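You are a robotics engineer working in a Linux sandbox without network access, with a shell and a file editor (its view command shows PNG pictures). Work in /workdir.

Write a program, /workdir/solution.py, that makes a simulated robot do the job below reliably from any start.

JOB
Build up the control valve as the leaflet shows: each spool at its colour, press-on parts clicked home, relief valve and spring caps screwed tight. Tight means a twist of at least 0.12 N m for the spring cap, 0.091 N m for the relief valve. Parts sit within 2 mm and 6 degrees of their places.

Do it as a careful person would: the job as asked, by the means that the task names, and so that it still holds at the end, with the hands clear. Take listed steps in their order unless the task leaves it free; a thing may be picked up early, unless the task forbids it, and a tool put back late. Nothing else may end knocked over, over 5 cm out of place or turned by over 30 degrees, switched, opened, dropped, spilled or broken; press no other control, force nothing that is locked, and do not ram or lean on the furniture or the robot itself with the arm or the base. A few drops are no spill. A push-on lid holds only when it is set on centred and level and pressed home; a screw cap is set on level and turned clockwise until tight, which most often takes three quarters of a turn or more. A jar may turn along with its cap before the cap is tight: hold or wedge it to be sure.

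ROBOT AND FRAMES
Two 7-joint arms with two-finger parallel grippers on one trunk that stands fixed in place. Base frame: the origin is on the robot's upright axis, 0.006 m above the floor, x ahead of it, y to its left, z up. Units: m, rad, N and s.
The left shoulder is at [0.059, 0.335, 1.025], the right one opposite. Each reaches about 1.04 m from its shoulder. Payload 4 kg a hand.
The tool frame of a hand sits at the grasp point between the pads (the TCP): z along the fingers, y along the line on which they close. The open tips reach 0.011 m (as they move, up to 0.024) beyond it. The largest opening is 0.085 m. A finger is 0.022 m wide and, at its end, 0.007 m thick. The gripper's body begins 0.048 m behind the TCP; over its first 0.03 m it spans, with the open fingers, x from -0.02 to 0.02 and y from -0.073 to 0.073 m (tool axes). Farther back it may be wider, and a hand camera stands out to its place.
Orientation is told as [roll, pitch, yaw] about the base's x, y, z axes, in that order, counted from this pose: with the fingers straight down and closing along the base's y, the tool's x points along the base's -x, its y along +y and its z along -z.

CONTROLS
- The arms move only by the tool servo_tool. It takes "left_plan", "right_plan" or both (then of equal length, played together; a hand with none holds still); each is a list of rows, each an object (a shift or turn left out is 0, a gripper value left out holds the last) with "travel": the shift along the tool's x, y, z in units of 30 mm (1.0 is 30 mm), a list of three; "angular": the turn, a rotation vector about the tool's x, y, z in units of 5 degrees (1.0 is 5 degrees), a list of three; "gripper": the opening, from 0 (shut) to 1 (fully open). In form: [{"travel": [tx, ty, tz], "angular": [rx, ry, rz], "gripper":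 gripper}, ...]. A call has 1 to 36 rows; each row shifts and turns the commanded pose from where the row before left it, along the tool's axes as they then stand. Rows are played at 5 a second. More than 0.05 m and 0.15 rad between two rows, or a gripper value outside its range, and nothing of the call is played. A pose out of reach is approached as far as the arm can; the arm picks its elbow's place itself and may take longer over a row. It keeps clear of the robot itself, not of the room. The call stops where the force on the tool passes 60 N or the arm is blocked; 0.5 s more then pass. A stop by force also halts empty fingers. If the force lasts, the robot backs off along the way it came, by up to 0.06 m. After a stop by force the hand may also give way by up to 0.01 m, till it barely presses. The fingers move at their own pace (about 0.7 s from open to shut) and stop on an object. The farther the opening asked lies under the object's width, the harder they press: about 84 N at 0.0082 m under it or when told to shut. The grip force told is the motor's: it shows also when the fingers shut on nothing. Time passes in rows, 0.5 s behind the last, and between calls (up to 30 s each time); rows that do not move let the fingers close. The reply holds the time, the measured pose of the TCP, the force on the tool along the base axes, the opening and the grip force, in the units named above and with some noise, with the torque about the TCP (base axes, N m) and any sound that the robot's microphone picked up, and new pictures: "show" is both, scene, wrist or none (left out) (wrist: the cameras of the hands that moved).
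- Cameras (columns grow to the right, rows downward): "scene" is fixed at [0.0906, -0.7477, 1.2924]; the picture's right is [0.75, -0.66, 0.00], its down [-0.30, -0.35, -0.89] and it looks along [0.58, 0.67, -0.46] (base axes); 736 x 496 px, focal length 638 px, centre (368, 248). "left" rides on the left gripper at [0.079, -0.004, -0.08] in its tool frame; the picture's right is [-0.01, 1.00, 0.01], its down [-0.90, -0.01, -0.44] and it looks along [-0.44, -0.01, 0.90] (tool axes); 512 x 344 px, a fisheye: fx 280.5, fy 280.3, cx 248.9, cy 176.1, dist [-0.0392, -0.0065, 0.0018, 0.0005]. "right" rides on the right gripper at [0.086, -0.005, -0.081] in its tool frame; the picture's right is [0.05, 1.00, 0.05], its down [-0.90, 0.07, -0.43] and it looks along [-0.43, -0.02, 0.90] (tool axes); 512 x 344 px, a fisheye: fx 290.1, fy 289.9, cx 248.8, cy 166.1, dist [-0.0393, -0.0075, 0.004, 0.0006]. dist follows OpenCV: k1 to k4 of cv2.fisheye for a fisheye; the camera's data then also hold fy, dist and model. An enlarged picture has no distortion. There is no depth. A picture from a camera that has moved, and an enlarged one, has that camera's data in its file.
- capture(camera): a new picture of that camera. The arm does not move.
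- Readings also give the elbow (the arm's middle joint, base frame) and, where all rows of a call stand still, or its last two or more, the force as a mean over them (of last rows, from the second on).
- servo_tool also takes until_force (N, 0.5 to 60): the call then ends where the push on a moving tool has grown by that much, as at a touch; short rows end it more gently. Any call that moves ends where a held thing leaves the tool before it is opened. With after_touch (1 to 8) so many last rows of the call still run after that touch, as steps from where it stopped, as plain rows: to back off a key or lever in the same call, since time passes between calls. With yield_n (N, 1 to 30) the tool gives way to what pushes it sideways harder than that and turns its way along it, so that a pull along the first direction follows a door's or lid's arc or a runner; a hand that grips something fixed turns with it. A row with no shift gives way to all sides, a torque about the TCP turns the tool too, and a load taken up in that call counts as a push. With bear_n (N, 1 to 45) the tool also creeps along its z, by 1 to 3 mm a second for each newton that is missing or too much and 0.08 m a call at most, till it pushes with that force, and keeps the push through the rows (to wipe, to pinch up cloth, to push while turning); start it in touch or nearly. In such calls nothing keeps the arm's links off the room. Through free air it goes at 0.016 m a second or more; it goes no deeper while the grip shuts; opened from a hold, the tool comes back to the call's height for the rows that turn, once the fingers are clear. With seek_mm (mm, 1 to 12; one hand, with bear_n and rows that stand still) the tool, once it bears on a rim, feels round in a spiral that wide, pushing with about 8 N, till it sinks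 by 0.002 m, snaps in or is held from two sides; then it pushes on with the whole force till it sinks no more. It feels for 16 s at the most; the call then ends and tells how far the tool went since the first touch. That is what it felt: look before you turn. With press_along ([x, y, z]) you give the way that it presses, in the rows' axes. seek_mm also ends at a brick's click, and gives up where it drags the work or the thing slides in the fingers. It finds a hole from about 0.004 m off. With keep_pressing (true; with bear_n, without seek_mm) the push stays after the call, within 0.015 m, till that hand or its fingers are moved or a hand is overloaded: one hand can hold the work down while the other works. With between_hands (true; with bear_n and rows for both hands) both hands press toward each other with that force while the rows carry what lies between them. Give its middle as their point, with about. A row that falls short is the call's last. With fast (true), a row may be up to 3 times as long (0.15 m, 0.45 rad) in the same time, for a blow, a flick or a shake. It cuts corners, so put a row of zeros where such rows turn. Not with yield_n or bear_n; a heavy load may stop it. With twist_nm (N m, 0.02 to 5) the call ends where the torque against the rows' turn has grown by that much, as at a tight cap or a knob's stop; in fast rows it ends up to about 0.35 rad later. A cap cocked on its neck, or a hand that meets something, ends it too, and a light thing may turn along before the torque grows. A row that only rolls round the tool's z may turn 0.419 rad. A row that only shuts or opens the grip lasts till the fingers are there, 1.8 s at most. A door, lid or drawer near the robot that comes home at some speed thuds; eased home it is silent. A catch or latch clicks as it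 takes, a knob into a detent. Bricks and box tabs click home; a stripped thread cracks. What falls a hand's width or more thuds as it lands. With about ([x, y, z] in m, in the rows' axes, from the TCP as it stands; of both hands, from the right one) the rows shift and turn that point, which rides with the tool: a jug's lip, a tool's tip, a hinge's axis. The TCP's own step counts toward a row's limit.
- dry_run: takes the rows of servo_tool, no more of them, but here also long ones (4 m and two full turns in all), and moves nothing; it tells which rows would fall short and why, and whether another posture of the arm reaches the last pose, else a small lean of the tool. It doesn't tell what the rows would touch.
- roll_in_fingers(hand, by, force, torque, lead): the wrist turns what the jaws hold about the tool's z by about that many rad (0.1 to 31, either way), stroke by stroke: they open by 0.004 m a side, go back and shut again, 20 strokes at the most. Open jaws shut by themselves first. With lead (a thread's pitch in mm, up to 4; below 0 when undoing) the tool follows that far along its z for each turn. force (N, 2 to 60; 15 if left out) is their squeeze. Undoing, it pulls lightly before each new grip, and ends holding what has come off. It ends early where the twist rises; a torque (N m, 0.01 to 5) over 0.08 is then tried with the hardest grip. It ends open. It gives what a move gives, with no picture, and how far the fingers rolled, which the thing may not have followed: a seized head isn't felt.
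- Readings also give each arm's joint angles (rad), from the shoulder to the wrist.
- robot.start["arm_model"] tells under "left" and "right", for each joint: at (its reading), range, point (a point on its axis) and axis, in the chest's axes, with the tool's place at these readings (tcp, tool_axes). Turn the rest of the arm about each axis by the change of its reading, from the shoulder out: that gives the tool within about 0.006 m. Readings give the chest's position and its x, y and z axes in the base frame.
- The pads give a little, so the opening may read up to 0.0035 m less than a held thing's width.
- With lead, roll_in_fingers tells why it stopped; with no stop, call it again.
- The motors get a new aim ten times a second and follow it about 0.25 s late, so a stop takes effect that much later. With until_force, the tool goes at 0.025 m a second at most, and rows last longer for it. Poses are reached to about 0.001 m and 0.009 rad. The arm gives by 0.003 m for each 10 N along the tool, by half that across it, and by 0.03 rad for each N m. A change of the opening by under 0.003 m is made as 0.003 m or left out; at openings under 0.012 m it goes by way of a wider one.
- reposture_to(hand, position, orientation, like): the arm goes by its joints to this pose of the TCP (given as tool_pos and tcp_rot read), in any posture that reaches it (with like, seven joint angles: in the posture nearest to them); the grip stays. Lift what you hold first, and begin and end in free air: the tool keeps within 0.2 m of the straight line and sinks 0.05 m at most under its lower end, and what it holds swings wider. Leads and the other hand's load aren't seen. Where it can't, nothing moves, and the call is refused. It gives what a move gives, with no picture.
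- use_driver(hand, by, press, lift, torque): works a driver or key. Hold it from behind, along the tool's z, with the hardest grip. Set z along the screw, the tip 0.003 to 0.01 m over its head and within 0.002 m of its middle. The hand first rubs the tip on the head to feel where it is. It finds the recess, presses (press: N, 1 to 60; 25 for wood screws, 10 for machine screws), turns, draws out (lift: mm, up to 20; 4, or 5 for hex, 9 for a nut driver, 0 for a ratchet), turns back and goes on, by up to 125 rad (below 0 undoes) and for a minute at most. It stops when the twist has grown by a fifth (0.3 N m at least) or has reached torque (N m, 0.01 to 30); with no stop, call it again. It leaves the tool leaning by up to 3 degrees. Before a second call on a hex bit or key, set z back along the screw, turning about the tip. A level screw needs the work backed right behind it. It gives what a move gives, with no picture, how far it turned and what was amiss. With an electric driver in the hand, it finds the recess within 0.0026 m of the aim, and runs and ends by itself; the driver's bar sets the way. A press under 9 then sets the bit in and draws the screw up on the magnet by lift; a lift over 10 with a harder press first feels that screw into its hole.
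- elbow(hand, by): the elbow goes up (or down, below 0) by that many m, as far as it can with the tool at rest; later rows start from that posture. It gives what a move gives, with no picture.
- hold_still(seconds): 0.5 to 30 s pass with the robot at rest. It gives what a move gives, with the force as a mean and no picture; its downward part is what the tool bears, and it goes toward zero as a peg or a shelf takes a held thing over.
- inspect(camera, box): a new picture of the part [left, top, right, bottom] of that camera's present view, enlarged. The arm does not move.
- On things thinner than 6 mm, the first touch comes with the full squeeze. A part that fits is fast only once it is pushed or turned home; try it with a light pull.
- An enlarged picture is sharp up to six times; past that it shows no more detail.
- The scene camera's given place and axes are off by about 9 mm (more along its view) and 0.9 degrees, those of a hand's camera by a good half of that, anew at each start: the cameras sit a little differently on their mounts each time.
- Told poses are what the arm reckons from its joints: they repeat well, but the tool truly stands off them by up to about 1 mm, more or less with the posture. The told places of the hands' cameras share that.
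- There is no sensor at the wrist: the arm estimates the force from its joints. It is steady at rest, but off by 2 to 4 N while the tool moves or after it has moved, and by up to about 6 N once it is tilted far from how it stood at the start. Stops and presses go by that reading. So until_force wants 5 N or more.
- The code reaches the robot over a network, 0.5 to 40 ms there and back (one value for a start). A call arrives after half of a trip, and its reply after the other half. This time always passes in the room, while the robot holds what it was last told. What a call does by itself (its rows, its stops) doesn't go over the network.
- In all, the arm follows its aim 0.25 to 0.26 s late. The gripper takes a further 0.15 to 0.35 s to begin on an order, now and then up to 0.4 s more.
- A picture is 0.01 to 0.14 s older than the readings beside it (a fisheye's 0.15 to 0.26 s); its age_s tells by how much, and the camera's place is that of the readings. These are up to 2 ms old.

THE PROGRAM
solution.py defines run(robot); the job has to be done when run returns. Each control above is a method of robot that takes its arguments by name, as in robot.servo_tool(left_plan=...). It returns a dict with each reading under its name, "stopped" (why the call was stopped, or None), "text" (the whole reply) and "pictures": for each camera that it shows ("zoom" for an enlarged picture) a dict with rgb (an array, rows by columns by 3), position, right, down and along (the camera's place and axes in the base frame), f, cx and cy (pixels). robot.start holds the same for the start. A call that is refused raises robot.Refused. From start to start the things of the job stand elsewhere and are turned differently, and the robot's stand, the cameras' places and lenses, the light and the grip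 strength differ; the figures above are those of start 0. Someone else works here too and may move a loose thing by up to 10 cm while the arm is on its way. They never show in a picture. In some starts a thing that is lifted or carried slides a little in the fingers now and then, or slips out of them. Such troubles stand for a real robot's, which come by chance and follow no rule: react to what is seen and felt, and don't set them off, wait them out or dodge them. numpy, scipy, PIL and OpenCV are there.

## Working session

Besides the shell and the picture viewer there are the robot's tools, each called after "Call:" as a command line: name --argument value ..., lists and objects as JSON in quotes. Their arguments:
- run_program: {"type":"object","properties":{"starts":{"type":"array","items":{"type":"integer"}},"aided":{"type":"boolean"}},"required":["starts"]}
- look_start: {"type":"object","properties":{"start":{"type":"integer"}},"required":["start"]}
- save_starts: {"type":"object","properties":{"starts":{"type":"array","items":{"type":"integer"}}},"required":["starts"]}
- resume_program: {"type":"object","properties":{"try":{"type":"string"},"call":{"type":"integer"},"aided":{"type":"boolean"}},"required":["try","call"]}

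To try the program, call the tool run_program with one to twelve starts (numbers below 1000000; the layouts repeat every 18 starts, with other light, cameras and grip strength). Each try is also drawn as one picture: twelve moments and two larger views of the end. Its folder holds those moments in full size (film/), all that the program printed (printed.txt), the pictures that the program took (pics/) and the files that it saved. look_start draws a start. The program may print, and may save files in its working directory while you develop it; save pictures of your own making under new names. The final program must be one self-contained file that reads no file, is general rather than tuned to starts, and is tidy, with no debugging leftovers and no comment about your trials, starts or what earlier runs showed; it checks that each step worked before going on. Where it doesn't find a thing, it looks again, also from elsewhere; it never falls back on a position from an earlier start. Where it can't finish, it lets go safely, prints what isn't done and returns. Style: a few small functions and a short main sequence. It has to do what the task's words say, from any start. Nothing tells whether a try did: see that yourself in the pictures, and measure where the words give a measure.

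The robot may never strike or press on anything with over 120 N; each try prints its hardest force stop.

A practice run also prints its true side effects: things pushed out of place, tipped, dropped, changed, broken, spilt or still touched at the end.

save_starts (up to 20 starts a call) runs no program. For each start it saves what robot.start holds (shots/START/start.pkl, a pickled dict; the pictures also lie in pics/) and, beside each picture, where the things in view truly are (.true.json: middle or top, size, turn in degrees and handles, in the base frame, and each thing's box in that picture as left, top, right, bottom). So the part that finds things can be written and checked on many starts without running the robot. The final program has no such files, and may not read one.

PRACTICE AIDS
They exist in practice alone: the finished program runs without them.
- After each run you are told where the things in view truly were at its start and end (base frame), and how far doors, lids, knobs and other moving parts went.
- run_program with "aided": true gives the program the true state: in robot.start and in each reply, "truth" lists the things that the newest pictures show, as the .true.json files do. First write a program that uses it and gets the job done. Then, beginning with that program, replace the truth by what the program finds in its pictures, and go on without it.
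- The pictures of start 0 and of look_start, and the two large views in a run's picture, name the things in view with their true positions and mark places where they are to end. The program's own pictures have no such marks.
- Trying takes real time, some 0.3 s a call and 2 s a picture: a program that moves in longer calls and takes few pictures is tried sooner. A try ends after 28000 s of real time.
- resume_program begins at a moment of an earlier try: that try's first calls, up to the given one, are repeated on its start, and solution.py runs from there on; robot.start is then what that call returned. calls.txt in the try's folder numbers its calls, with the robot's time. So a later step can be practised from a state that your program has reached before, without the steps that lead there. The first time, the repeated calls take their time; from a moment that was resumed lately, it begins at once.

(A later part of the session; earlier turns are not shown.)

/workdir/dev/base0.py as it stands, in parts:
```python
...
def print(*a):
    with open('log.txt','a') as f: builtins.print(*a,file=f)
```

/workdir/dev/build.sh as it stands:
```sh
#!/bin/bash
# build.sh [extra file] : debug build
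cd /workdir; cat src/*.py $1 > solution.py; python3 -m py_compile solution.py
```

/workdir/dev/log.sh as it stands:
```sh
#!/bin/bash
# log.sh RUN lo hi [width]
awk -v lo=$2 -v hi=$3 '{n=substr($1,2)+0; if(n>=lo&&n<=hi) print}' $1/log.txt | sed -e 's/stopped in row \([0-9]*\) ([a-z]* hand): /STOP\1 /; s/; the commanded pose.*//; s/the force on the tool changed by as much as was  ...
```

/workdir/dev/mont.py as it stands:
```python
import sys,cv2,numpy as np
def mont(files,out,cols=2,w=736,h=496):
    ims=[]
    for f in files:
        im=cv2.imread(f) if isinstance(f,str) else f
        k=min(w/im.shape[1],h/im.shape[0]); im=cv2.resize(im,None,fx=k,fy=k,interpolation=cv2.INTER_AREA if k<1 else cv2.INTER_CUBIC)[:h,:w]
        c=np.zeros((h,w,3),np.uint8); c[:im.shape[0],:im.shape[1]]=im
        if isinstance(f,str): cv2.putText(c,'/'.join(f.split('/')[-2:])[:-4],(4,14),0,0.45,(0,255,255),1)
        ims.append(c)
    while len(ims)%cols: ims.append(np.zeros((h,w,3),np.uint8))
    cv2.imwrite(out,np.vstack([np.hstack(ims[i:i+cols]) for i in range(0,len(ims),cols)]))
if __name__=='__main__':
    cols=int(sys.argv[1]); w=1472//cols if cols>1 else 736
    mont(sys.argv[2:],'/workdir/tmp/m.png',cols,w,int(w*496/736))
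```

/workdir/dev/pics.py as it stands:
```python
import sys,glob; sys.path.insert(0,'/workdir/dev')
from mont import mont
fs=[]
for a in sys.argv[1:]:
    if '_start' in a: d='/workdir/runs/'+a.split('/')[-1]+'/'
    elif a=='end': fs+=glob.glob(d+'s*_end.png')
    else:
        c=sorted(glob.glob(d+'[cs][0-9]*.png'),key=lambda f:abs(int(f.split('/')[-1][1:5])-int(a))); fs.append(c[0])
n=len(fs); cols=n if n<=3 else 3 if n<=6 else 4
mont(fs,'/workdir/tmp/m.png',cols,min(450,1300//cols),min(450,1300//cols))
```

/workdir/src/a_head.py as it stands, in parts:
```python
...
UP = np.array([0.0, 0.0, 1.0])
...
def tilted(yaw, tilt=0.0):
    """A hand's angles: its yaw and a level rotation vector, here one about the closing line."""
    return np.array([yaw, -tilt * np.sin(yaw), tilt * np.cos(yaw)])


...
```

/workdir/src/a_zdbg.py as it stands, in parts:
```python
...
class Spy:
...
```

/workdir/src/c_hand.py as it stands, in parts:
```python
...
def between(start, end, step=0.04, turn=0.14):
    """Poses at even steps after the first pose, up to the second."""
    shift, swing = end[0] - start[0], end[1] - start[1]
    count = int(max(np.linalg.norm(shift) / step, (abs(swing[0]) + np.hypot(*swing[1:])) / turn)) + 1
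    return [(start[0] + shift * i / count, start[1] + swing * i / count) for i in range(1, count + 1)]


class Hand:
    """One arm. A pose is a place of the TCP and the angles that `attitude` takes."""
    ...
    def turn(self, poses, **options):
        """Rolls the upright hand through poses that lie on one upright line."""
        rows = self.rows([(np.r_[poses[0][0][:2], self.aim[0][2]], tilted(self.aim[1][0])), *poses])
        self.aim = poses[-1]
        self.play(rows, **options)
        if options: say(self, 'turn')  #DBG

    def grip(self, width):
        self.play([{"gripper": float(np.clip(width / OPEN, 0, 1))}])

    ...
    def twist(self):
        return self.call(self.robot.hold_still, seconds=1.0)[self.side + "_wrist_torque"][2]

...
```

```bash
cd /workdir; sed -i 's/sed -e .s\/stopped in row/sed -e '"'"'s\/stops so far: [0-9]*, the hardest at [0-9]* N\/\/; s\/stopped in row/' dev/log.sh; dev/log.sh runs/026_start15 309 330 260; echo; dev/log.sh runs/026_start15 469 600 200 | head -90
```

```text
#309 564s rack [0.5449 1.5708 0.644 0.136 ]
#309 564s slot 0.18 0.17 [-0.0026 0.0028] [-0.0003 -0.0058]
#309 564s slot red 0.42 0.29 [0.0006 0.0015] [-0.0024 -0.0015]
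#309 564s slot yellow 0.43 0.27 [0.001 0.0014] [-0.0006 -0.0019]
#309 564s slot blue 0.45 0.28 [0.0012 0.0018] [-0.0008 -0.0024]
#309 564s identify [0.464 0.026] 2 | retainer 1 0.86 | retainer -1 0.70 | retainer 0 0.55
#309 564s identify [0.58 -0.528] 1 | spring cap 0 0.76 | spring cap 0 0.75 | spring cap -1 0.61
#309 564s identify [0.57 0.008] 3 | spring 1 0.65 | spring 0 0.46
#309 564s identify [0.616 -0.348] 3 | retainer 1 0.84 | retainer -1 0.67 | retainer 0 0.55
#309 564s identify [0.62 -0.408] 2 | spring 1 0.68 | spring 0 0.49
#309 564s identify [0.654 -0.032] 4 | spring 1 0.63 | spring 0 0.49
#309 564s identify [0.694 -0.278] 3 | spring cap 0 0.72 | spring cap 0 0.71 | spring cap -1 0.40
#309 564s identify [0.708 0.056] 4 | retainer 1 0.82 | retainer -1 0.65 | retainer 0 0.55
#309 564s identify [0.748 -0.432] 2 | spring cap 0 0.71 | spring cap 0 0.66 | spring cap -1 0.47
#309 564s identify [0.752 -0.26 ] 4 | seal 1 0.78 | seal 0 0.46
#309 564s identify [0.996 -0.512] 1 | retainer 0 0.33 | retainer 0 0.30
#309 564s identify [1.02 0.44] 1 | spring 0 0.37 | spring cap 0 0.36 | spring 1 0.36
#309 564s identify [0.996 -0.512] 1
#309 564s identify [1.02 0.44] 1
#309 564s identify [0.996 -0.512] 1
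#309 564s identify [1.02 0.44] 1
#309 564s BENCH [0, 0, 0, 1, 3, 3, 3, 3] [('spring cap', array([-0.6, 0.8, 0. ])), ('spring cap', array([0.1, -1. , 0. ])), ('spring cap', array([0.2, -1. , 0. ]))]
#309 564s MOVE seal right cost 0.7 lean 10 hc 0.0 | [0.751 -0.26 0.74 ] ax [0. 0. 1.] yaw 3.40 tilt 10 c 0.3 fall 0 open 16 | [0.617 -0.123 0.855] ax [0. 0. 1.] yaw 4.97 tilt 10 c 0.4 fall 0 open 16
#312 575s identify [0.7514 -0.2604] 1 | seal 1 0.75 | seal 0 0.39
#312 575s seen [0.25 -0.25 0. ] [0. 0. 1.] ('spool seal', [0.752, -0.261, 0.741], [0.735, 0.746], 0, -60.0)
#312 575s MOVE seal right cost 0.6 lean 10 hc 0.0 | [0.752 -0.261 0.74 ] ax [0. 0. 1.] yaw 3.40 tilt 10 c 0.2 fall 0 open 16 | [0.617 -0.123 0.855] ax [0. 0. 1.] yaw 2.62 tilt 10 c 0.3 fall 0 open 16
#314 580s [lower 0.7642] r p=[0.7485 -0.2614 0.7641] a=[3.4 0.042 -0.168] F=[0.4 0.7 -0.2] Tz=-0.02 w=0.0403 gf=0.1
#315 581s [gripped 0.0241 off [-0.3381 0. -0.167 ]] r p=[0.7485 -0.2615 0.7641] a=[3.408 0.044 -0.167] F=[0.4 0.7 0.2] Tz=-0.28 w=0.0208 gf=1.4
#316 581s gripped in hand [0.4322 -0.6578 0.0742] 0.31 w 0.0208 ('spool seal', [0.752, -0.261, 0.741], [0.735, 0.746], 0, -60.0) [0.7516 -0.2607 0.7405]
#319 586s carried in hand [4.7036 0.2775 0.8303] 0.28 w 0.0232 ('spool seal', [0.616, -0.123, 0.866], [0.861, 0.872], 1, -105.0) [0.6157 -0.1226 0.8686]
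#320 587s foot off [-0.4803 0.2772 -14.5458]
#321 589s [lower 0.8687] r p=[0.613 -0.1206 0.8781] a=[2.621 -0.091 -0.15 ] F=[-2.2 1. 0. ] Tz=-0.09 w=0.0237 gf=10.7 STOP5 force
#321 589s set down 0.4 True
#325 596s [lower 0.8702] r p=[0.6167 -0.1228 0.8846] a=[2.615 -0.004 0.003] F=[-0.3 -0.6 0.6] Tz=-0.21 w=0.0 gf=34.5 STOP5 force
#326 598s [press 15 None] r p=[0.6171 -0.1228 0.8835] a=[2.613 -0.003 -0.009] F=[-3.4 -2.5 14.4] Tz=-0.16 w=0.0 gf=33.7
#327 600s [press 25 None] r p=[0.6177 -0.1228 0.8829] a=[2.615 -0.002 -0.013] F=[-6.7 -2.9 24.8] Tz=-0.11 w=0.0 gf=34.2
#328 601s [HEARD] r p=[0.6202 -0.1229 0.8758] a=[2.614 -0.006 -0.014] F=[-1.5 -0.8 2. ] Tz=-0.19 w=0.0 gf=34.0 heard: snap STOP6 the force on the tool passed its limit at 60 N (the readings are from after the stop)
#328 601s [press 35 None] r p=[0.6202 -0.1229 0.8758] a=[2.614 -0.006 -0.014] F=[-1.5 -0.8 2. ] Tz=-0.19 w=0.0 gf=34.0 heard: snap STOP6 the force on the tool passed its limit at 60 N (the readings are from after the stop)
#328 601s felt -0.4 clicked True
#328 601s ===== red spool
#328 601s MOVE spool right cost 0.9 lean 10 hc 0.0 | [0.645 0.112 0.807] ax [0. 0. 1.] yaw 3.67 tilt 10 c 0.6 fall 0 open 16 | [0.63 -0.24 0.826] ax [0. 0. 1.] yaw 2.62 tilt 10 c 0.3 fall 0 open 16

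#469 876s [HEARD] r p=[0.6174 -0.1226 0.9208] a=[4.681 -0.003 -0.009] F=[-4.8 -3. 23.3] Tz=-0.14 w=0.0 gf=34.2 heard: snap 
#469 876s [press 25 None] r p=[0.6174 -0.1226 0.9208] a=[4.681 -0.003 -0.009] F=[-4.8 -3. 23.3] Tz=-0.14 w=0.0 gf=34.2 heard: snap 
#469 876s felt -0.2 clicked True
#469 876s ===== spring cap
#469 876s MOVE spring cap left cost 7.0 lean -35 hc 0.0 | [0.578 -0.52 0.754] ax [-0.6 0.8 0. ] yaw 2.20 tilt 55 c 3.5 fall 0 open 16 | [0.623 -0.182 0.88 ] ax [0. 0. 1.] yaw 4.97 tilt -35 c 3.5 fall 
#470 883s [follow miss 3.4] r p=[0.3575 -0.5999 1.0536] a=[4.681 0.004 -0.005] F=[0.4 0.5 -0.6] Tz=0.01 w=0.0 gf=31.8 
#474 893s identify [0.578 -0.5196] 1 | spring cap 0 0.77 | spring cap 0 0.62 | spring cap 1 0.50
#474 893s seen [1.125 -1.5 0. ] [-0.5878 0.809 0. ] ('red-collared spool', [0.629, -0.24, 0.826], [0.759, 0.893], 0, -25.0)
#474 893s MOVE spring cap left cost 6.9 lean -35 hc 0.0 | [0.579 -0.521 0.754] ax [-0.6 0.8 0. ] yaw 2.20 tilt 55 c 3.5 fall 0 open 16 | [0.623 -0.182 0.88 ] ax [0. 0. 1.] yaw 4.97 tilt -35 c 3.5 fall
#477 902s [lower 0.7626] l p=[0.5646 -0.5016 0.7622] a=[2.2 -0.777 -0.56 ] F=[-0.8 -0.6 0.3] Tz=-0.16 w=0.0536 gf=0.0 
#478 904s [gripped 0.0375 off [0.4372 -0. -0.0825]] l p=[0.5646 -0.5015 0.7622] a=[2.2 -0.775 -0.559] F=[-0.7 -0.8 0.3] Tz=-0.22 w=0.0376 gf=42.7 
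#479 904s gripped in hand [-0.4804 -0.7617 -0.6858] 0.39 w 0.0376 ('red-collared spool', [0.629, -0.24, 0.826], [0.759, 0.893], 0, -25.0) [0.5789 -0.5212 0.7541]
#482 913s carried in hand [-5.1638 1.3086 3.5988] 0.24 w 0.0376 ('spring retainer', [0.623, -0.182, 0.891], [0.885, 0.897], 0, 156.0) [0.6236 -0.1815 0.9419]
#483 914s foot off [0.1259 -0.5128 -61.8746]
#484 918s [lower 0.8955] l p=[0.6216 -0.1756 0.9025] a=[4.972 -0.591 -0.155] F=[-0.8 -2.4 1.7] Tz=-0.11 w=0.0371 gf=42.0 STOP15 force
#484 918s set down -2.0 True
#486 926s [follow miss 3.7] l p=[0.3574 0.5997 1.0538] a=[1.607 -0.005 -0. ] F=[1.5 1.2 -0.7] Tz=-0.1 w=0.0531 gf=0.1 
#488 932s [follow miss 4.7] r p=[0.6244 -0.1819 0.953 ] a=[5.798 -0.006 -0.001] F=[-0.3 -0.1 0.1] Tz=-0.23 w=0.0499 gf=0.0 
#490 934s [lower 0.9224] r p=[0.622 -0.1814 0.9222] a=[5.799 0. -0. ] F=[-0.2 -0.3 -1.5] Tz=0.11 w=0.0499 gf=0.0 
#492 940s [turn] r p=[0.6225 -0.1811 0.9214] a=[1.607 0.002 0. ] F=[0.5 1.3 -0.6] Tz=-0.04 w=0.0371 gf=38.6 
#496 951s [turn] r p=[0.6221 -0.1805 0.9202] a=[1.608 0. -0.002] F=[-0.2 4. 0.5] Tz=-0.2 w=0.0371 gf=38.5 
#500 966s [turn] r p=[0.6222 -0.1807 0.9198] a=[1.609 0. -0.001] F=[0.2 3. -1.9] Tz=-0.27 w=0.0371 gf=33.8 
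#504 976s [turn] r p=[0.6224 -0.181 0.9188] a=[1.606 -0.002 -0.002] F=[-1.5 0.7 -2.4] Tz=-0.1 w=0.0371 gf=34.4 
#508 987s [turn] r p=[0.6225 -0.1812 0.9179] a=[2.749 0.005 -0. ] F=[-0.9 1.9 -0.5] Tz=-0.25 w=0.0376 gf=39.5 STOP10 the torque grew by the amount asked
#514 996s wring 0.03 went 0.019 twist 0.10 first 0.09 idle -0.16
#516 998s wring 0.07 went 0.063 twist 0.06 first 0.09 idle -0.16
#518 1001s wring 0.13 went 0.117 twist 0.24 first 0.21 idle -0.16
#520 1003s wring 0.21 went 0.194 twist 0.32 first 0.38 idle -0.16
#522 1006s wring 0.31 went 0.306 twist 0.06 first 0.08 idle -0.16
#526 1012s [turn] r p=[0.6215 -0.1808 0.9167] a=[5.699 -0.002 0.001] F=[-1.4 0.1 0.4] Tz=-0.25 w=0.0368 gf=36.9 STOP3 the torque grew by the amount asked
#532 1021s wring 0.03 went 0.016 twist 0.13 first 0.12 idle -0.22
#534 1023s wring 0.07 went 0.062 twist 0.08 first 0.14 idle -0.22
#536 1025s wring 0.13 went 0.121 twist 0.18 first 0.21 idle -0.22
#538 1028s wring 0.21 went 0.206 twist 0.11 first 0.08 idle -0.22
#540 1030s wring 0.31 went 0.290 twist 0.61 first 0.65 idle -0.22
#544 1035s [turn] r p=[0.6227 -0.182 0.9174] a=[5.407 0.004 0. ] F=[-1.1 2.5 -0.4] Tz=-0.15 w=0.0371 gf=41.9 STOP3 the torque grew by the amount asked
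#550 1044s wring 0.03 went 0.014 twist 0.03 first 0.02 idle -0.1
#552 1046s wring 0.07 went 0.061 twist 0.20 first 0.12 idle -0.1
#554 1048s wring 0.13 went 0.110 twist 0.54 first 0.54 idle -0.1
#556 1051s wring 0.21 went 0.197 twist 0.30 first 0.35 idle -0.1
#558 1053s wring 0.31 went 0.299 twist 0.23 first 0.25 idle -0.1
#562 1058s [turn] r p=[0.6222 -0.181 0.9166] a=[5.438 0.001 0.005] F=[0.6 0.3 -0.4] Tz=-0.02 w=0.0371 gf=40.1 STOP3 the torque grew by the amount asked
#568 1066s wring 0.03 went 0.019 twist -0.03 first -0.01 idle -0.06
#570 1069s wring 0.07 went 0.059 twist 0.11 first 0.10 idle -0.06
#572 1071s wring 0.13 went 0.110 twist 0.36 first 0.38 idle -0.06
#574 1074s wring 0.21 went 0.199 twist 0.36 first 0.47 idle -0.06
#576 1077s wring 0.31 went 0.297 twist 0.32 first 0.34 idle -0.06
#580 1082s [turn] r p=[0.6217 -0.1808 0.9169] a=[5.43 0.001 -0.002] F=[-3.6 1.5 -1.4] Tz=-0.26 w=0.0371 gf=38.4 STOP4 the torque grew by the amount asked
#586 1091s wring 0.03 went 0.018 twist 0.08 first 0.12 idle -0.14
#588 1093s wring 0.07 went 0.058 twist 0.03 first 0.04 idle -0.14
#590 1096s wring 0.13 went 0.109 twist 0.36 first 0.30 idle -0.14
#592 1098s wring 0.21 went 0.199 twist 0.42 first 0.45 idle -0.14
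#594 1100s wring 0.31 went 0.297 twist 0.11 first 0.16 idle -0.14
#598 1105s [turn] r p=[0.6226 -0.1812 0.9169] a=[5.763 0.002 -0.001] F=[-1.2 1.2 -0.8] Tz=-0.32 w=0.0371 gf=38.4 STOP3 the torque grew by the amount asked
```

```bash
cd /workdir; python3 dev/pics.py 026_start15 316 319 479 482 026_start13 184 187 250 026_start9 402
```

```text
(no output)
```

View /workdir/tmp/m.png

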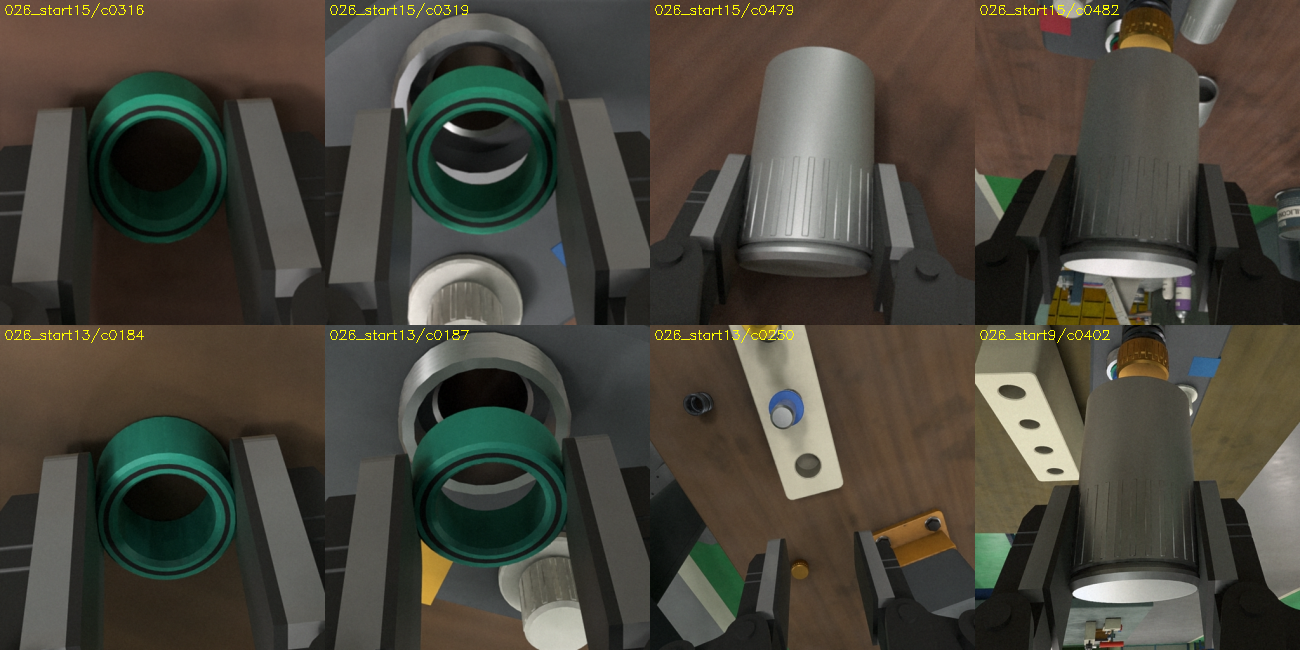

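```bash
cd /workdir; dev/log.sh runs/026_start13 206 283 200 | grep -v identify | head -50; grep -n "slot\|rack" runs/026_start13/log.txt | head -5
```

```text
#206 416s [HEARD] l p=[0.6355 0.1546 0.9281] a=[2.094 0.004 -0.003] F=[-0.1 0.1 -0.9] Tz=0.12 w=0.0203 gf=0.1 heard: thud STOP14 the held thing left the tool
#206 416s [SLIP] l p=[0.6355 0.1546 0.9281] a=[2.094 0.004 -0.003] F=[-0.1 0.1 -0.9] Tz=0.12 w=0.0203 gf=0.1 heard: thud STOP14 the held thing left the tool
#206 416s TROUBLE seal it slipped out of the fingers
#226 456s rack [0.7436 1.4661 0.474 0.258 ]
#226 456s slot red 0.28 0.19 [0.0035 -0.0063] [0.004 -0.0009]
#226 456s slot blue 0.46 0.32 [0.0004 -0.0011] [-0.0026 -0.0064]
#226 456s slot yellow 0.44 0.3 [-0.0007 -0.0016] [-0.0033 0.0011]
#226 456s slot red 0.49 0.34 [-0.0017 -0.0006] [-0.0035 -0.0077]
#226 456s BENCH [0, 0, 0, 1, 3, 3, 3, 3] [('spring cap', array([-1. , 0.1, 0. ])), ('spring cap', array([-0., -1., 0.])), ('spring cap', array([1. , 0.1, 0. ]))]
#226 456s MOVE seal left cost 0.2 lean 0 hc 0.0 | [0.646 0.213 0.745] ax [0. 0. 1.] yaw 1.83 tilt 0 c 0.1 fall 0 open 16 | [0.56 -0.056 0.861] ax [0. 0. 1.] yaw 1.83 tilt 0 c 0.2 fall 0 open 16
#229 468s seen [0.25 -1.5 0. ] [0. 0. 1.] ('spool seal', [0.647, 0.212, 0.745], [0.74, 0.751], 180, -177.0)
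#229 468s MOVE seal left cost 0.2 lean 0 hc 0.0 | [0.647 0.212 0.745] ax [0. 0. 1.] yaw 1.83 tilt 0 c 0.1 fall 0 open 16 | [0.56 -0.056 0.861] ax [0. 0. 1.] yaw 1.83 tilt 0 c 0.1 fall 0 open 16
#231 472s [lower 0.7683] l p=[0.6462 0.2114 0.7682] a=[1.836 0.001 -0.002] F=[0.9 1.4 1.1] Tz=0.12 w=0.041 gf=0.0
#232 474s [gripped 0.0244 off [-0.0179 -0. -0.1104]] l p=[0.6463 0.2113 0.7683] a=[1.836 0.001 -0.002] F=[1.4 1.4 1.1] Tz=0.13 w=0.0199 gf=4.8
#233 474s gripped in hand [0.7774 -0.9546 0.0019] 0.27 w 0.0199 ('spool seal', [0.646, 0.212, 0.745], [0.74, 0.751], 180, -178.0) [0.6463 0.2113 0.7456]
#236 479s carried in hand [1.4476 0.3932 -0.0008] 0.26 w 0.0199 ('spool seal', [0.559, -0.056, 0.876], [0.871, 0.881], 180, -178.0) [0.5593 -0.0561 0.8764]
#237 480s foot off [-0.1197 -0.2043 -15.1249]
#238 482s [lower 0.8750] l p=[0.5598 -0.0567 0.8812] a=[1.834 -0.001 -0.004] F=[-0.6 0.4 -0.1] Tz=0.16 w=0.0242 gf=15.0 STOP5 force
#238 482s set down -2.8 True
#242 489s [lower 0.8772] l p=[0.559 -0.0566 0.8845] a=[1.834 0.003 0.001] F=[-0.6 0.3 2. ] Tz=-0.05 w=0.0 gf=41.6 STOP5 force
#243 491s [press 15 None] l p=[0.559 -0.0568 0.8842] a=[1.835 0.001 -0.004] F=[-4.7 3.7 15. ] Tz=-0.04 w=0.0 gf=41.6
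#244 493s [press 25 None] l p=[0.5589 -0.0568 0.884 ] a=[1.836 -0.001 -0.005] F=[-7.9 6.2 26. ] Tz=-0.01 w=0.0 gf=42.2
#245 495s [HEARD] l p=[0.5586 -0.0563 0.883 ] a=[1.836 -0. -0.007] F=[-10.7 9.1 34.8] Tz=-0.03 w=0.0 gf=41.5 heard: snap
#245 495s [press 35 None] l p=[0.5586 -0.0563 0.883 ] a=[1.836 -0. -0.007] F=[-10.7 9.1 34.8] Tz=-0.03 w=0.0 gf=41.5 heard: snap
#245 495s felt -0.2 clicked True
#245 495s ===== red spool
#245 495s MOVE spool right cost 0.3 lean 5 hc 0.0 | [0.469 0.175 0.813] ax [0. 0. 1.] yaw 4.45 tilt 5 c 0.2 fall 0 open 16 | [0.566 -0.176 0.833] ax [0. 0. 1.] yaw 4.45 tilt 5 c 0.1 fall 0 open 16
#246 503s [follow miss 4.2] l p=[0.3621 0.601 1.0517] a=[1.6 -0.003 0.002] F=[-0.2 -0.9 -0.7] Tz=0.26 w=0.0 gf=38.1
#250 511s slot 0.12 0.14 [0.0006 0.0053] [0.0014 0.0043]
#250 511s TROUBLE red spool it is no longer where it was
#270 554s rack [0.7221 1.4661 0.474 0.256 ]
#270 554s slot 0.16 0.18 [-0.0005 0.0056] [0.0044 0.0005]
#270 554s slot blue 0.46 0.31 [0. 0.0001] [-0.0045 0. ]
#270 554s slot yellow 0.44 0.31 [-0.0011 0.0006] [-0.0035 -0.0041]
#270 554s slot red 0.5 0.37 [-0.0014 0.0011] [-0.0061 0.0003]
#270 554s BENCH [0, 0, 0, 0, 3, 3, 3, 3] [('spring cap', array([0., -1., 0.])), ('spring cap', array([-1., 0., 0.])), ('spring cap', array([1. , 0.1, 0. ]))]
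#270 554s MOVE spool left cost 0.9 lean 10 hc 0.0 | [0.481 0.334 0.813] ax [0. 0. 1.] yaw 2.09 tilt 10 c 0.2 fall 0 open 16 | [0.566 -0.176 0.833] ax [0. 0. 1.] yaw 2.36 tilt 10 c 0.7 fall 0 open 16
#273 567s slot red 0.51 0.29 [0.0001 -0.0007] [-0.0042 0.0027]
#273 567s seen [0.125 -0.75 0. ] [0. 0. 1.] ('red-collared spool', [0.481, 0.333, 0.813], [0.744, 0.881], 0, -105.0)
#273 567s MOVE spool left cost 0.8 lean 10 hc 0.0 | [0.481 0.333 0.813] ax [0. 0. 1.] yaw 2.09 tilt 10 c 0.2 fall 0 open 16 | [0.566 -0.176 0.833] ax [0. 0. 1.] yaw 2.36 tilt 10 c 0.7 fall 0 open 16
#275 571s [lower 0.8780] l p=[0.4792 0.3354 0.8774] a=[2.095 -0.147 -0.087] F=[-0.7 0.8 0.7] Tz=0.04 w=0.0289 gf=0.0
#276 572s [gripped 0.0122 off [0.1832 -0. -0.5668]] l p=[0.4792 0.3354 0.8773] a=[2.095 -0.148 -0.086] F=[-0.4 0.8 1.2] Tz=0.03 w=0.0125 gf=40.6
#277 572s gripped in hand [-0.1066 -0.0626 -0.0184] 0.3 w 0.0125 ('red-collared spool', [0.481, 0.333, 0.813], [0.744, 0.881], 0, -105.0) [0.4805 0.3331 0.8128]
#280 579s carried in hand [-0.3494 -0.3525 -0.0603] 0.39 w 0.0125 ('red-collared spool', [0.565, -0.176, 0.94], [0.872, 1.009], 0, -90.0) [0.5653 -0.176 0.9403]
#281 581s foot off [-0.0164 0.5301 -108.2562]
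#282 586s [lower 0.8880] l p=[0.5643 -0.1752 0.8971] a=[2.353 -0.123 -0.122] F=[-0.7 2.3 0.2] Tz=0.14 w=0.0125 gf=40.3 STOP24 force
#282 586s set down 0.1 True
#283 587s ===== yellow spool
#283 587s MOVE spool left cost 0.4 lean 5 hc 0.0 | [0.476 0.282 0.813] ax [0. 0. 1.] yaw 2.36 tilt 5 c 0.1 fall 0 open 16 | [0.563 -0.116 0.833] ax [0. 0. 1.] yaw 2.36 tilt 5 c 0.4 fall 0 open 16
13:#54 108s rack [0.7325 1.4661 0.474  0.256 ]
14:#54 108s slot  0.25 0.48 [ 0.0047 -0.0038] [ 0.001  -0.0003]
15:#54 108s slot blue 0.44 0.31 [-0.0001  0.0003] [-0.003  -0.0026]
16:#54 108s slot yellow 0.44 0.3 [-0.0011  0.0004] [-0.0039  0.0035]
17:#54 108s slot red 0.49 0.33 [-0.0015  0.0009] [-0.0061 -0.0033]
```

```bash
cd /workdir; grep -h "SLIP" runs/02[2-6]*/log.txt | cut -c1-150; cat > tmp/x_twist.py <<'EOF'


def run(robot):
    robot = Spy(robot)
    hand = Hand(robot, "right")
    place, first = hand.place.copy(), hand.angles[0]
    width = 0.0375
    wide, shut = width + 0.007, width - 0.008
    turned = 0
    def pose(angle):
        return place - 0.0054 * UP * min((turned + angle) / 19.5, 1), tilted(first - angle)
    tz = lambda: hand.reply["right_wrist_torque"][2]
    for n in range(12):
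        t0 = hand.twist(); hand.grip(shut); t1 = hand.twist()
        hand.turn([pose(a) for a in np.linspace(0, 2.094, 36)[1:]], twist_nm=0.4)
        st = hand.reply["stopped"]; t2 = tz(); t3 = hand.twist()
        turned += first - hand.angles[0]
        hand.grip(wide); t4 = tz(); t5 = hand.twist()
        print(f"stroke {turned:.1f} stop={bool(st)} open {t0} shut {t1} | end {t2} {t3} opened {t4} {t5} diff {t3-t5:.2f}")
        p, (yaw, _, _) = hand.aim
        for wind in (0.1, 0.15):
            t0 = hand.twist(); hand.grip(shut); seq = []
            for k in range(1, 4):
                hand.turn([(p, tilted(yaw - wind * k / 3))]); seq.append(tz())
            t3 = hand.twist(); y = hand.angles[0]; hand.grip(wide); t5 = hand.twist()
            print(f"    wind {wind} from {t0} {seq} held {t3} opened {t5} diff {t3-t5:.2f} spring {y - hand.angles[0]:.4f}")
            yaw -= wind
        hand.turn(between((pose(0)[0], tilted(hand.aim[1][0])), pose(0), turn=0.4))
EOF
dev/build.sh tmp/x_twist.py
```

```text
#206 425s [SLIP] l p=[0.5534 0.3457 0.832 ] a=[ 2.094 -0.002 -0.004] F=[1.4 1.8 0. ] Tz=-0.06 w=0.0216 gf=0.1 stopped in row 5 (left hand): the held t
#300 624s [SLIP] l p=[0.6692 0.2274 0.9663] a=[ 2.356 -0.059 -0.062] F=[-0.1  0.3 -0.2] Tz=-0.03 w=0.0044 gf=0.1 stopped in row 5 (left hand): the hel
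#442 923s [SLIP] r p=[ 0.6346 -0.4117  0.8591] a=[ 4.631  1.043 -0.088] F=[ 0.7 -1.4 -1.2] Tz=0.04 w=0.0292 gf=0.1 stopped in row 5 (right hand): the 
#272 576s [SLIP] l p=[0.7047 0.2947 0.9374] a=[ 2.353 -0.063 -0.066] F=[-0.1  1.   1.7] Tz=0.02 w=0.002 gf=0.1 stopped in row 4 (left hand): the held 
#206 416s [SLIP] l p=[0.6355 0.1546 0.9281] a=[ 2.094  0.004 -0.003] F=[-0.1  0.1 -0.9] Tz=0.12 w=0.0203 gf=0.1 heard: thud stopped in row 14 (left ha
#423 850s [SLIP] r p=[0.4187 0.0778 0.8927] a=[ 2.883  0.    -0.002] F=[-0.8  0.1 -0.9] Tz=-0.08 w=0.0269 gf=0.0 stopped in row 5 (right hand): the he
#289 522s [SLIP] r p=[ 0.748  -0.26    0.7643] a=[ 3.4    0.044 -0.173] F=[-0.1 -1.1  0. ] Tz=-0.15 w=0.0216 gf=1.9 stopped in row 1 (right hand): the
#96 192s [SLIP] l p=[0.7094 0.1093 0.925 ] a=[ 1.828 -0.087 -0.026] F=[ 0.1 -0.7  0.6] Tz=0.2 w=0.0203 gf=0.1 stopped in row 4 (left hand): the held t
```

Call:
resume_program --try "026_start15" --call 490

```text
start 15: the program crashed; ended at 1284 s after 217 calls; force stops 1, the hardest at 60 N; side effects: the hand isn't clear of sv retainer; picture: runs/027_start15/film.png
truly, at the start (base frame, m): blue-collared spool middle [0.645, 0.214, 0.807], turned 112.0 degrees; centring spring middle [0.621, -0.408, 0.749], turned 69.0 degrees; yellow-collared spool middle [0.645, 0.163, 0.807], turned 64.0 degrees; centring spring middle [0.571, 0.007, 0.749], turned -125.0 degrees; red-collared spool middle [0.645, 0.113, 0.807], turned -24.0 degrees; centring spring middle [0.655, -0.031, 0.749], turned 31.0 degrees; port plug middle [0.542, -0.053, 0.747], turned 39.0 degrees; port plug middle [0.487, -0.342, 0.747], turned 164.0 degrees; relief valve middle [0.644, 0.062, 0.811], turned 13.0 degrees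; tamper cap middle [0.564, -0.425, 0.746], turned -10.0 degrees; spool seal middle [0.753, -0.26, 0.741], turned -62.0 degrees; spool seal middle [0.502, -0.49, 0.741], turned -83.0 degrees; spool seal middle [0.51, -0.288, 0.741], turned -124.0 degrees; spring retainer middle [0.616, -0.348, 0.742], turned 86.0 degrees; spring retainer middle [0.466, 0.028, 0.742], turned 158.0 degrees; spring retainer middle [0.71, 0.057, 0.742], turned 1.0 degrees
truly, at the end (base frame, m): blue-collared spool middle [0.617, -0.123, 0.826], turned 127.0 degrees; centring spring middle [0.629, -0.241, 0.872], turned 83.0 degrees; yellow-collared spool middle [0.623, -0.182, 0.826], turned 65.0 degrees; centring spring middle [0.623, -0.182, 0.872], turned -128.0 degrees; red-collared spool middle [0.629, -0.24, 0.826], turned -25.0 degrees; centring spring middle [0.617, -0.122, 0.872], turned -38.0 degrees; port plug middle [0.58, -0.097, 0.846], turned -37.0 degrees; port plug middle [0.592, -0.214, 0.846], turned 104.0 degrees; relief valve middle [0.61, -0.064, 0.84], turned -31.0 degrees; tamper cap middle [0.61, -0.064, 0.867], turned -10.0 degrees; spool seal middle [0.617, -0.123, 0.847], turned -103.0 degrees; spool seal middle [0.629, -0.24, 0.847], turned -112.0 degrees; spool seal middle [0.623, -0.181, 0.847], turned -80.0 degrees; spring retainer middle [0.629, -0.24, 0.891], turned 86.0 degrees; spring retainer middle [0.623, -0.182, 0.891], turned 156.0 degrees; spring retainer middle [0.617, -0.123, 0.891], turned -29.0 degrees
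 0.01 spring 0.0000
    wind 0.15 from -0.09 [-0.28, -0.2, -0.17] held -0.17 opened -0.11 diff -0.06 spring 0.0090
stroke 14.7 stop=False open -0.11 shut -0.19 | end -0.18 -0.22 opened -0.2 -0.19 diff -0.03
    wind 0.1 from -0.19 [-0.18, -0.25, -0.08] held -0.05 opened -0.07 diff 0.02 spring 0.0000
    wind 0.15 from -0.07 [-0.25, -0.2, -0.22] held -0.22 opened -0.22 diff 0.00 spring 0.0100
stroke 16.8 stop=False open -0.09 shut -0.09 | end -0.11 -0.09 opened -0.07 -0.08 diff -0.01
    wind 0.1 from -0.08 [-0.07, -0.13, -0.27] held -0.27 opened -0.26 diff -0.01 spring 0.0000
    wind 0.15 from -0.26 [-0.12, -0.2, -0.07] held -0.07 opened -0.13 diff 0.06 spring 0.0090
stroke 17.7 stop=True open -0.12 shut -0.17 | end -0.34 -0.35 opened -0.27 -0.27 diff -0.08
    wind 0.1 from -0.28 [-0.1, 0.2, 0.01] held -0.03 opened -0.13 diff 0.10 spring 0.0080
    wind 0.15 from -0.14 [0.24, 0.36, 0.38] held 0.4 opened -0.31 diff 0.71 spring 0.0200
Traceback (most recent call last):
  File "solution.py", line 309, in call
    return self.read(control(**arguments))
                     ~~~~~~~^^^^^^^^^^^^^
  File "solution.py", line 70, in call
    r = getattr(s._r, name)(**kw)
Refused: row 2 steps farther than a row can; nothing moved

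The above exception was the direct cause of the following exception:

Traceback (most recent call last):
  File "solution.py", line 1480, in run
    hand.turn(between((pose(0)[0], tilted(hand.aim[1][0])), pose(0), turn=0.4))
    ~~~~~~~~~^^^^^^^^^^^^^^^^^^^^^^^^^^^^^^^^^^^^^^^^^^^^^^^^^^^^^^^^^^^^^^^^^^
  File "solution.py", line 444, in turn
    self.play(rows, **options)
    ~~~~~~~~~^^^^^^^^^^^^^^^^^
  File "solution.py", line 390, in play
    self.call(self.robot.servo_tool, **{self.side + "_plan": rows[first:first + 36]}, **options)
    ~~~~~~~~~^^^^^^^^^^^^^^^^^^^^^^^^^^^^^^^^^^^^^^^^^^^^^^^^^^^^^^^^^^^^^^^^^^^^^^^^^^^^^^^^^^^
  File "solution.py", line 311, in call
    raise Trouble(f"the robot refused a move: {refusal}") from refusal
<run_path>.Trouble: the robot refused a move: row 2 steps farther than a row can; nothing moved
```

```bash
cd /workdir; head -30 runs/027_start15/printed.txt | cut -c1-140 | grep -v "^ *File\|^Trace"; grep -l "SLIP" runs/02*/log.txt;  dev/log.sh runs/026_start15 283 290 200
```

```text
stroke 2.1 stop=False open 0.1 shut 0.1 | end -0.09 -0.1 opened -0.08 -0.07 diff -0.03
    wind 0.1 from -0.09 [-0.04, -0.12, -0.16] held -0.17 opened -0.18 diff 0.01 spring 0.0000
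    wind 0.15 from -0.19 [-0.11, -0.04, -0.03] held -0.05 opened -0.03 diff -0.02 spring 0.0000
stroke 4.2 stop=False open -0.36 shut -0.11 | end -0.35 -0.35 opened -0.33 -0.33 diff -0.02
    wind 0.1 from -0.33 [-0.19, -0.13, -0.21] held -0.21 opened -0.18 diff -0.03 spring 0.0090
    wind 0.15 from -0.18 [-0.32, -0.14, -0.22] held -0.22 opened -0.21 diff -0.01 spring 0.0090
stroke 6.3 stop=False open -0.18 shut -0.26 | end -0.11 -0.1 opened -0.15 -0.15 diff 0.05
    wind 0.1 from -0.16 [0.05, -0.14, -0.09] held -0.08 opened -0.3 diff 0.22 spring -0.0000
    wind 0.15 from -0.29 [-0.08, -0.19, -0.13] held -0.14 opened -0.14 diff 0.00 spring 0.0000
stroke 8.4 stop=False open -0.11 shut -0.2 | end -0.17 -0.14 opened -0.29 -0.29 diff 0.15
    wind 0.1 from -0.31 [-0.04, -0.19, -0.04] held -0.06 opened -0.06 diff 0.00 spring 0.0000
    wind 0.15 from -0.04 [-0.28, -0.27, -0.12] held -0.14 opened -0.14 diff 0.00 spring 0.0000
stroke 10.5 stop=False open -0.08 shut -0.07 | end -0.14 -0.15 opened -0.13 -0.13 diff -0.02
    wind 0.1 from -0.14 [-0.23, -0.09, -0.12] held -0.12 opened -0.13 diff 0.01 spring 0.0000
    wind 0.15 from -0.12 [-0.14, -0.2, -0.04] held -0.06 opened -0.05 diff -0.01 spring 0.0000
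stroke 12.6 stop=False open -0.3 shut -0.39 | end -0.13 -0.14 opened -0.14 -0.15 diff 0.01
    wind 0.1 from -0.15 [-0.29, -0.11, -0.07] held -0.09 opened -0.1 diff 0.01 spring 0.0000
    wind 0.15 from -0.09 [-0.28, -0.2, -0.17] held -0.17 opened -0.11 diff -0.06 spring 0.0090
stroke 14.7 stop=False open -0.11 shut -0.19 | end -0.18 -0.22 opened -0.2 -0.19 diff -0.03
    wind 0.1 from -0.19 [-0.18, -0.25, -0.08] held -0.05 opened -0.07 diff 0.02 spring 0.0000
    wind 0.15 from -0.07 [-0.25, -0.2, -0.22] held -0.22 opened -0.22 diff 0.00 spring 0.0100
stroke 16.8 stop=False open -0.09 shut -0.09 | end -0.11 -0.09 opened -0.07 -0.08 diff -0.01
    wind 0.1 from -0.08 [-0.07, -0.13, -0.27] held -0.27 opened -0.26 diff -0.01 spring 0.0000
    wind 0.15 from -0.26 [-0.12, -0.2, -0.07] held -0.07 opened -0.13 diff 0.06 spring 0.0090
stroke 17.7 stop=True open -0.12 shut -0.17 | end -0.34 -0.35 opened -0.27 -0.27 diff -0.08
    wind 0.1 from -0.28 [-0.1, 0.2, 0.01] held -0.03 opened -0.13 diff 0.10 spring 0.0080
    wind 0.15 from -0.14 [0.24, 0.36, 0.38] held 0.4 opened -0.31 diff 0.71 spring 0.0200
    return self.read(control(**arguments))
runs/024_start4/log.txt
runs/025_start0/log.txt
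runs/026_start13/log.txt
runs/026_start15/log.txt
runs/026_start9/log.txt
#283 511s [HEARD] r p=[0.6225 -0.1811 0.8767] a=[3.403 -0.001 0.002] F=[-1.9 -0.2 0.1] Tz=-0.15 w=0.0 gf=30.3 heard: snap STOP5 force
#283 511s [lower 0.8702] r p=[0.6225 -0.1811 0.8767] a=[3.403 -0.001 0.002] F=[-1.9 -0.2 0.1] Tz=-0.15 w=0.0 gf=30.3 heard: snap STOP5 force
#283 511s felt 0.5 clicked True
#283 511s ===== seal
#283 511s MOVE seal right cost 0.6 lean 10 hc 0.0 | [0.752 -0.259 0.74 ] ax [0. 0. 1.] yaw 3.40 tilt 10 c 0.2 fall 0 open 16 | [0.617 -0.123 0.855] ax [0. 0. 1.] yaw 2.62 tilt 10 c 0.3 fall 0 open 16
#286 516s identify [0.752 -0.2592] 1 | seal 1 0.74 | seal 0 0.40
#286 516s seen [-0.125 -0.125 0. ] [0. 0. 1.] ('spool seal', [0.753, -0.26, 0.741], [0.735, 0.746], 0, -62.0)
#286 516s MOVE seal right cost 0.6 lean 10 hc 0.0 | [0.752 -0.259 0.74 ] ax [0. 0. 1.] yaw 3.40 tilt 10 c 0.2 fall 0 open 16 | [0.617 -0.123 0.855] ax [0. 0. 1.] yaw 2.62 tilt 10 c 0.3 fall 0 open 16
#288 521s [lower 0.7642] r p=[0.7484 -0.2597 0.7642] a=[3.408 0.045 -0.17 ] F=[-0.2 -1.6 0.6] Tz=-0.05 w=0.04 gf=0.0
#289 522s [SLIP] r p=[0.748 -0.26 0.7643] a=[3.4 0.044 -0.173] F=[-0.1 -1.1 0. ] Tz=-0.15 w=0.0216 gf=1.9 STOP1 the held thing left the tool
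#289 522s TROUBLE seal it slipped out of the fingers
```

```bash
cd /workdir; cat runs/02[2-6]*/log.txt | grep " slot " | awk '{ if ($4 ~ /^[a-z]/) print "col", $5, $6; else print "none", $4, $5}' > tmp/slots.txt; python3 - <<'EOF'
import numpy as np
L=[l.split() for l in open('/workdir/tmp/slots.txt')]
c=np.array([[float(x) for x in l[1:]] for l in L if l[0]=='col']); n=np.array([[float(x) for x in l[1:]] for l in L if l[0]=='none'])
print('coloured as_spool',np.sort(c[:,0])[:15],len(c))
print('none as_valve',np.sort(n[:,1]))
EOF
cat tmp/t11.py; cat dev/lib.py
```

```text
coloured as_spool [0.13 0.14 0.14 0.15 0.16 0.17 0.18 0.19 0.24 0.28 0.3  0.38 0.39 0.4
 0.4 ] 84
none as_valve [0.12 0.13 0.13 0.13 0.13 0.13 0.13 0.13 0.13 0.13 0.13 0.14 0.14 0.14
 0.14 0.14 0.14 0.14 0.14 0.14 0.14 0.14 0.15 0.15 0.15 0.15 0.15 0.15
 0.15 0.16 0.16 0.16 0.16 0.16 0.16 0.16 0.16 0.16 0.16 0.16 0.17 0.17
 0.17 0.17 0.17 0.17 0.17 0.18 0.18 0.22 0.22 0.24 0.38 0.39 0.41 0.41
 0.42 0.42 0.42 0.42 0.43 0.43 0.43 0.44 0.44 0.44 0.44 0.44 0.46 0.48
 0.48 0.48]
exec(open('/workdir/dev/lib.py').read())
ALL=[PLUG]*2+[RELIEF,TAMPER]+[SEAL,SPOOL,SPRING,RETAINER,CAP]*3
L=[]
if '-v' not in sys.argv: log=lambda *a: L.append(' '.join(map(str,a)))
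ims=[]
for d in surveys():
    if sys.argv[1:] and d.split('start')[1] not in sys.argv[1:]: continue
    L.clear(); V,b,P=survey_data(d); B=Bench(b); t0=time.time(); B.chart(V,ALL); print('==',d[-8:],len(B.loose),[sum(p.kind is k for p in B.loose) for k in KINDS],'time',round(time.time()-t0,1))
    sc=[float(l.split('|')[1].split()[-1]) for l in L if '|' in l]
    print('  ',sorted(sc),[l.split('[')[0] for l in L if l.startswith('slot')],L[:1])
    for p in P:
        q=min(B.loose,key=lambda q:np.linalg.norm(q.middle-p.middle)); e=np.linalg.norm(q.middle-p.middle)
        if q.kind is not p.kind or e>0.003 or abs(q.axis@p.axis)<0.99 or q.axis[2]<-0.5 or q.colour not in p.name: print('   WRONG',p.name,p.middle,q.kind.name,q.colour,q.axis,round(e*1000,1))
    im=cv2.applyColorMap(np.uint8(255*np.sqrt((B.ground().heights-B.table).clip(0,0.27)/0.27)),cv2.COLORMAP_JET); im[~B.top]//=2; ims.append(im[::-1,::-1])
    pickle.dump(dict(body=(b.origin,b.yaw,b.mm),top=B.top,blocks=B.blocks,scenery=B.scenery.heights,loose=[(p.kind.name,p.middle,p.axis,p.colour) for p in B.loose]),open(d+'/bench.pkl','wb'))
mont(ims,'/workdir/tmp/m.png',3,500,350)
import glob,pickle,sys,os,json,time
sys.path.insert(0,'/workdir/dev')
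from mont import mont
exec(compile(''.join(open(f).read() for f in sorted(glob.glob('/workdir/src/*.py'))),'sol','exec'))
np.set_printoptions(precision=4, suppress=True, linewidth=200)
def load(f): return pickle.load(open(f,'rb'))
def told_mount(start,side):
    S=load(f'/workdir/shots/{start}/start.pkl'); c=S['pictures'][side]; A=Rotation.from_euler('xyz',S[side+'_tcp_rot']).as_matrix()@DOWN
    return (np.array(c['position'])-S[side+'_tool_pos'])@A, np.array([c[w] for w in ('right','down','along')])@A
def lv(f,m=None,width=0.085,side=None):
    p=load(f)
    if p['rgb'] is None: p['rgb']=cv2.imread(f[:-3]+'png')[...,::-1].copy()
    side=p.get('side',side)
    if 'place' not in p:
        cp,ca=told_mount(int(f.split('_start')[1].split('/')[0]),side)
        p['axes']=np.array([p[w] for w in ('right','down','along')]).T@ca; p['place']=np.array(p['position'])-p['axes']@cp; p['width']=width
    if m is None: m=p.get('mount',np.zeros(6))
    if isinstance(m,dict): m=m[side]
    v=View(p,m,[p['place']+corners(b)@p['axes'].T for b in finger_boxes(max(p['width']-0.002,0))]); v.side=side; v.truth=p.get('truth'); v.file=f; v.tcp=p['place']; v.axes=p['axes']; v.width=p['width']
    return v
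KIND={'port plug':PLUG,'relief valve':RELIEF,'tamper cap':TAMPER,'spool seal':SEAL,'centring spring':SPRING,'spring retainer':RETAINER,'spring cap':CAP}
def kind_of(n): return SPOOL if 'collared' in n else KIND.get(n)
def overlay(v,part,size=380,text='',pad=1.25):
    pts=part.outline(v.place)[0]; px=v.pixels(pts); c=(px.max(0)+px.min(0))/2; r=max((px.max(0)-px.min(0)).max()/2*pad,8); k=size/2/r
    M=np.array([[k,0,size/2-k*c[0]],[0,k,size/2-k*c[1]]])
    im=cv2.warpAffine(v.rgb[...,::-1].copy(),M,(size,size),flags=cv2.INTER_CUBIC)
    m=cv2.warpAffine(np.uint8(v.free),M,(size,size),borderValue=1); im[cv2.morphologyEx(m,cv2.MORPH_GRADIENT,np.ones((2,2),np.uint8))>0]=(0,255,0)
    for p,s in zip(px,v.shows(pts)):
        q=M@[*p,1]; cv2.circle(im,(int(q[0]*16),int(q[1]*16)),16,(255,0,255) if s else (0,255,255),-1,cv2.LINE_AA,4)
    for i,t in enumerate(text.split('\n')): cv2.putText(im,t,(3,13+14*i),0,0.42,(255,255,0),1)
    return im
def old_survey(st):
    if st in (0,4):
        d=f'/workdir/runs/011_start{st}/'; cal=load(d+'cal.pkl'); M={s:cal[s][3] for s in cal}
        return [lv(f,M) for f in sorted(glob.glob(d+'c0*.pkl'))[:8]]
    d=glob.glob(f'/workdir/runs/00[67]_start{st}/')[0]
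    return [lv(d+f'v{i}.pkl',side='right' if load(d+f'v{i}.pkl')['position'][1]<0 else 'left') for i in range(8)]
def survey_data(d):
    cal=load(d+'/cal.pkl'); M={s:cal[s][3] for s in cal}
    views=[lv(f'{d}/c{n:04d}.pkl',M) for s in cal for n in cal[s][4]]
    body=Body(*[(cal['left'][i]+cal['right'][i])/2 for i in range(3)])
    T={}
    for f in glob.glob(d+'/c0*.pkl'):
        for t in load(f)['truth'] or []:
            if kind_of(t['name']): T[tuple(t['centre'])]=t
    parts=[]
    for t in T.values():
        p=Part(kind_of(t['name']),np.array(t['centre']),UP if t['tilt']<30 else -UP if t['tilt']>150 else heading(np.radians(t['yaw'])),body.mm); p.name=t['name']
        if all(np.linalg.norm(p.middle-q.middle)>0.005 for q in parts): parts.append(p)
    return views,body,parts
def surveys(): return [d[:-8] for d in sorted(glob.glob('/workdir/runs/02[1-2]_start*/cal.pkl'))+['/workdir/runs/020_start6/cal.pkl']]
class FakeRobot:
    def __init__(s,st=0): s.start=load(f'/workdir/shots/{st}/start.pkl')
    def capture(s,camera): return s.start
def fake_hands():
    H=[Hand(FakeRobot(),s) for s in ('right','left')]
    for h in H: h.aim=h.pose(*h.parking)
    return H
def load_bench(d):
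    D=load(d+'/bench.pkl'); B=Bench(Body(*D['body'])); B.top=D['top']; B.blocks=D['blocks']; B.fixed=Ground(B.table,B.blocks); B.scenery=Ground(D['scenery'])
    B.loose=[Part([k for k in KINDS if k.name==n][0],m,a,B.mm,c) for n,m,a,c in D['loose']]; return B
def run_data(d,k=0):
    """survey k of a full run"""
    D=load(f'{d}/bench{k}.pkl'); fs=[f for f in sorted(glob.glob(d+'/c0*.pkl')) if (load(f).get('note') or [0])[0]=='survey' and load(f)['note'][1]==k]
    body=Body(*D['body']); T={}
    for f in fs:
        for t in load(f)['truth'] or []:
            if kind_of(t['name']): T[tuple(t['centre'])]=t
    parts=[]
    for t in T.values():
        p=Part(kind_of(t['name']),np.array(t['centre']),UP if t['tilt']<30 else -UP if t['tilt']>150 else heading(np.radians(t['yaw'])),body.mm); p.name=t['name']
        if all(np.linalg.norm(p.middle-q.middle)>0.005 for q in parts): parts.append(p)
    return [lv(f) for f in fs],body,parts,D
def noted(tag,pat='*'):
    for f in sorted(glob.glob(f'/workdir/runs/{pat}/c0*.pkl')):
        if int(f.split('/')[-2][:3])<24: continue
        n=load(f).get('note')
        if n and n[0]==tag: yield f,n
def K(n): return [k for k in KINDS if k.name==n][0]
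```

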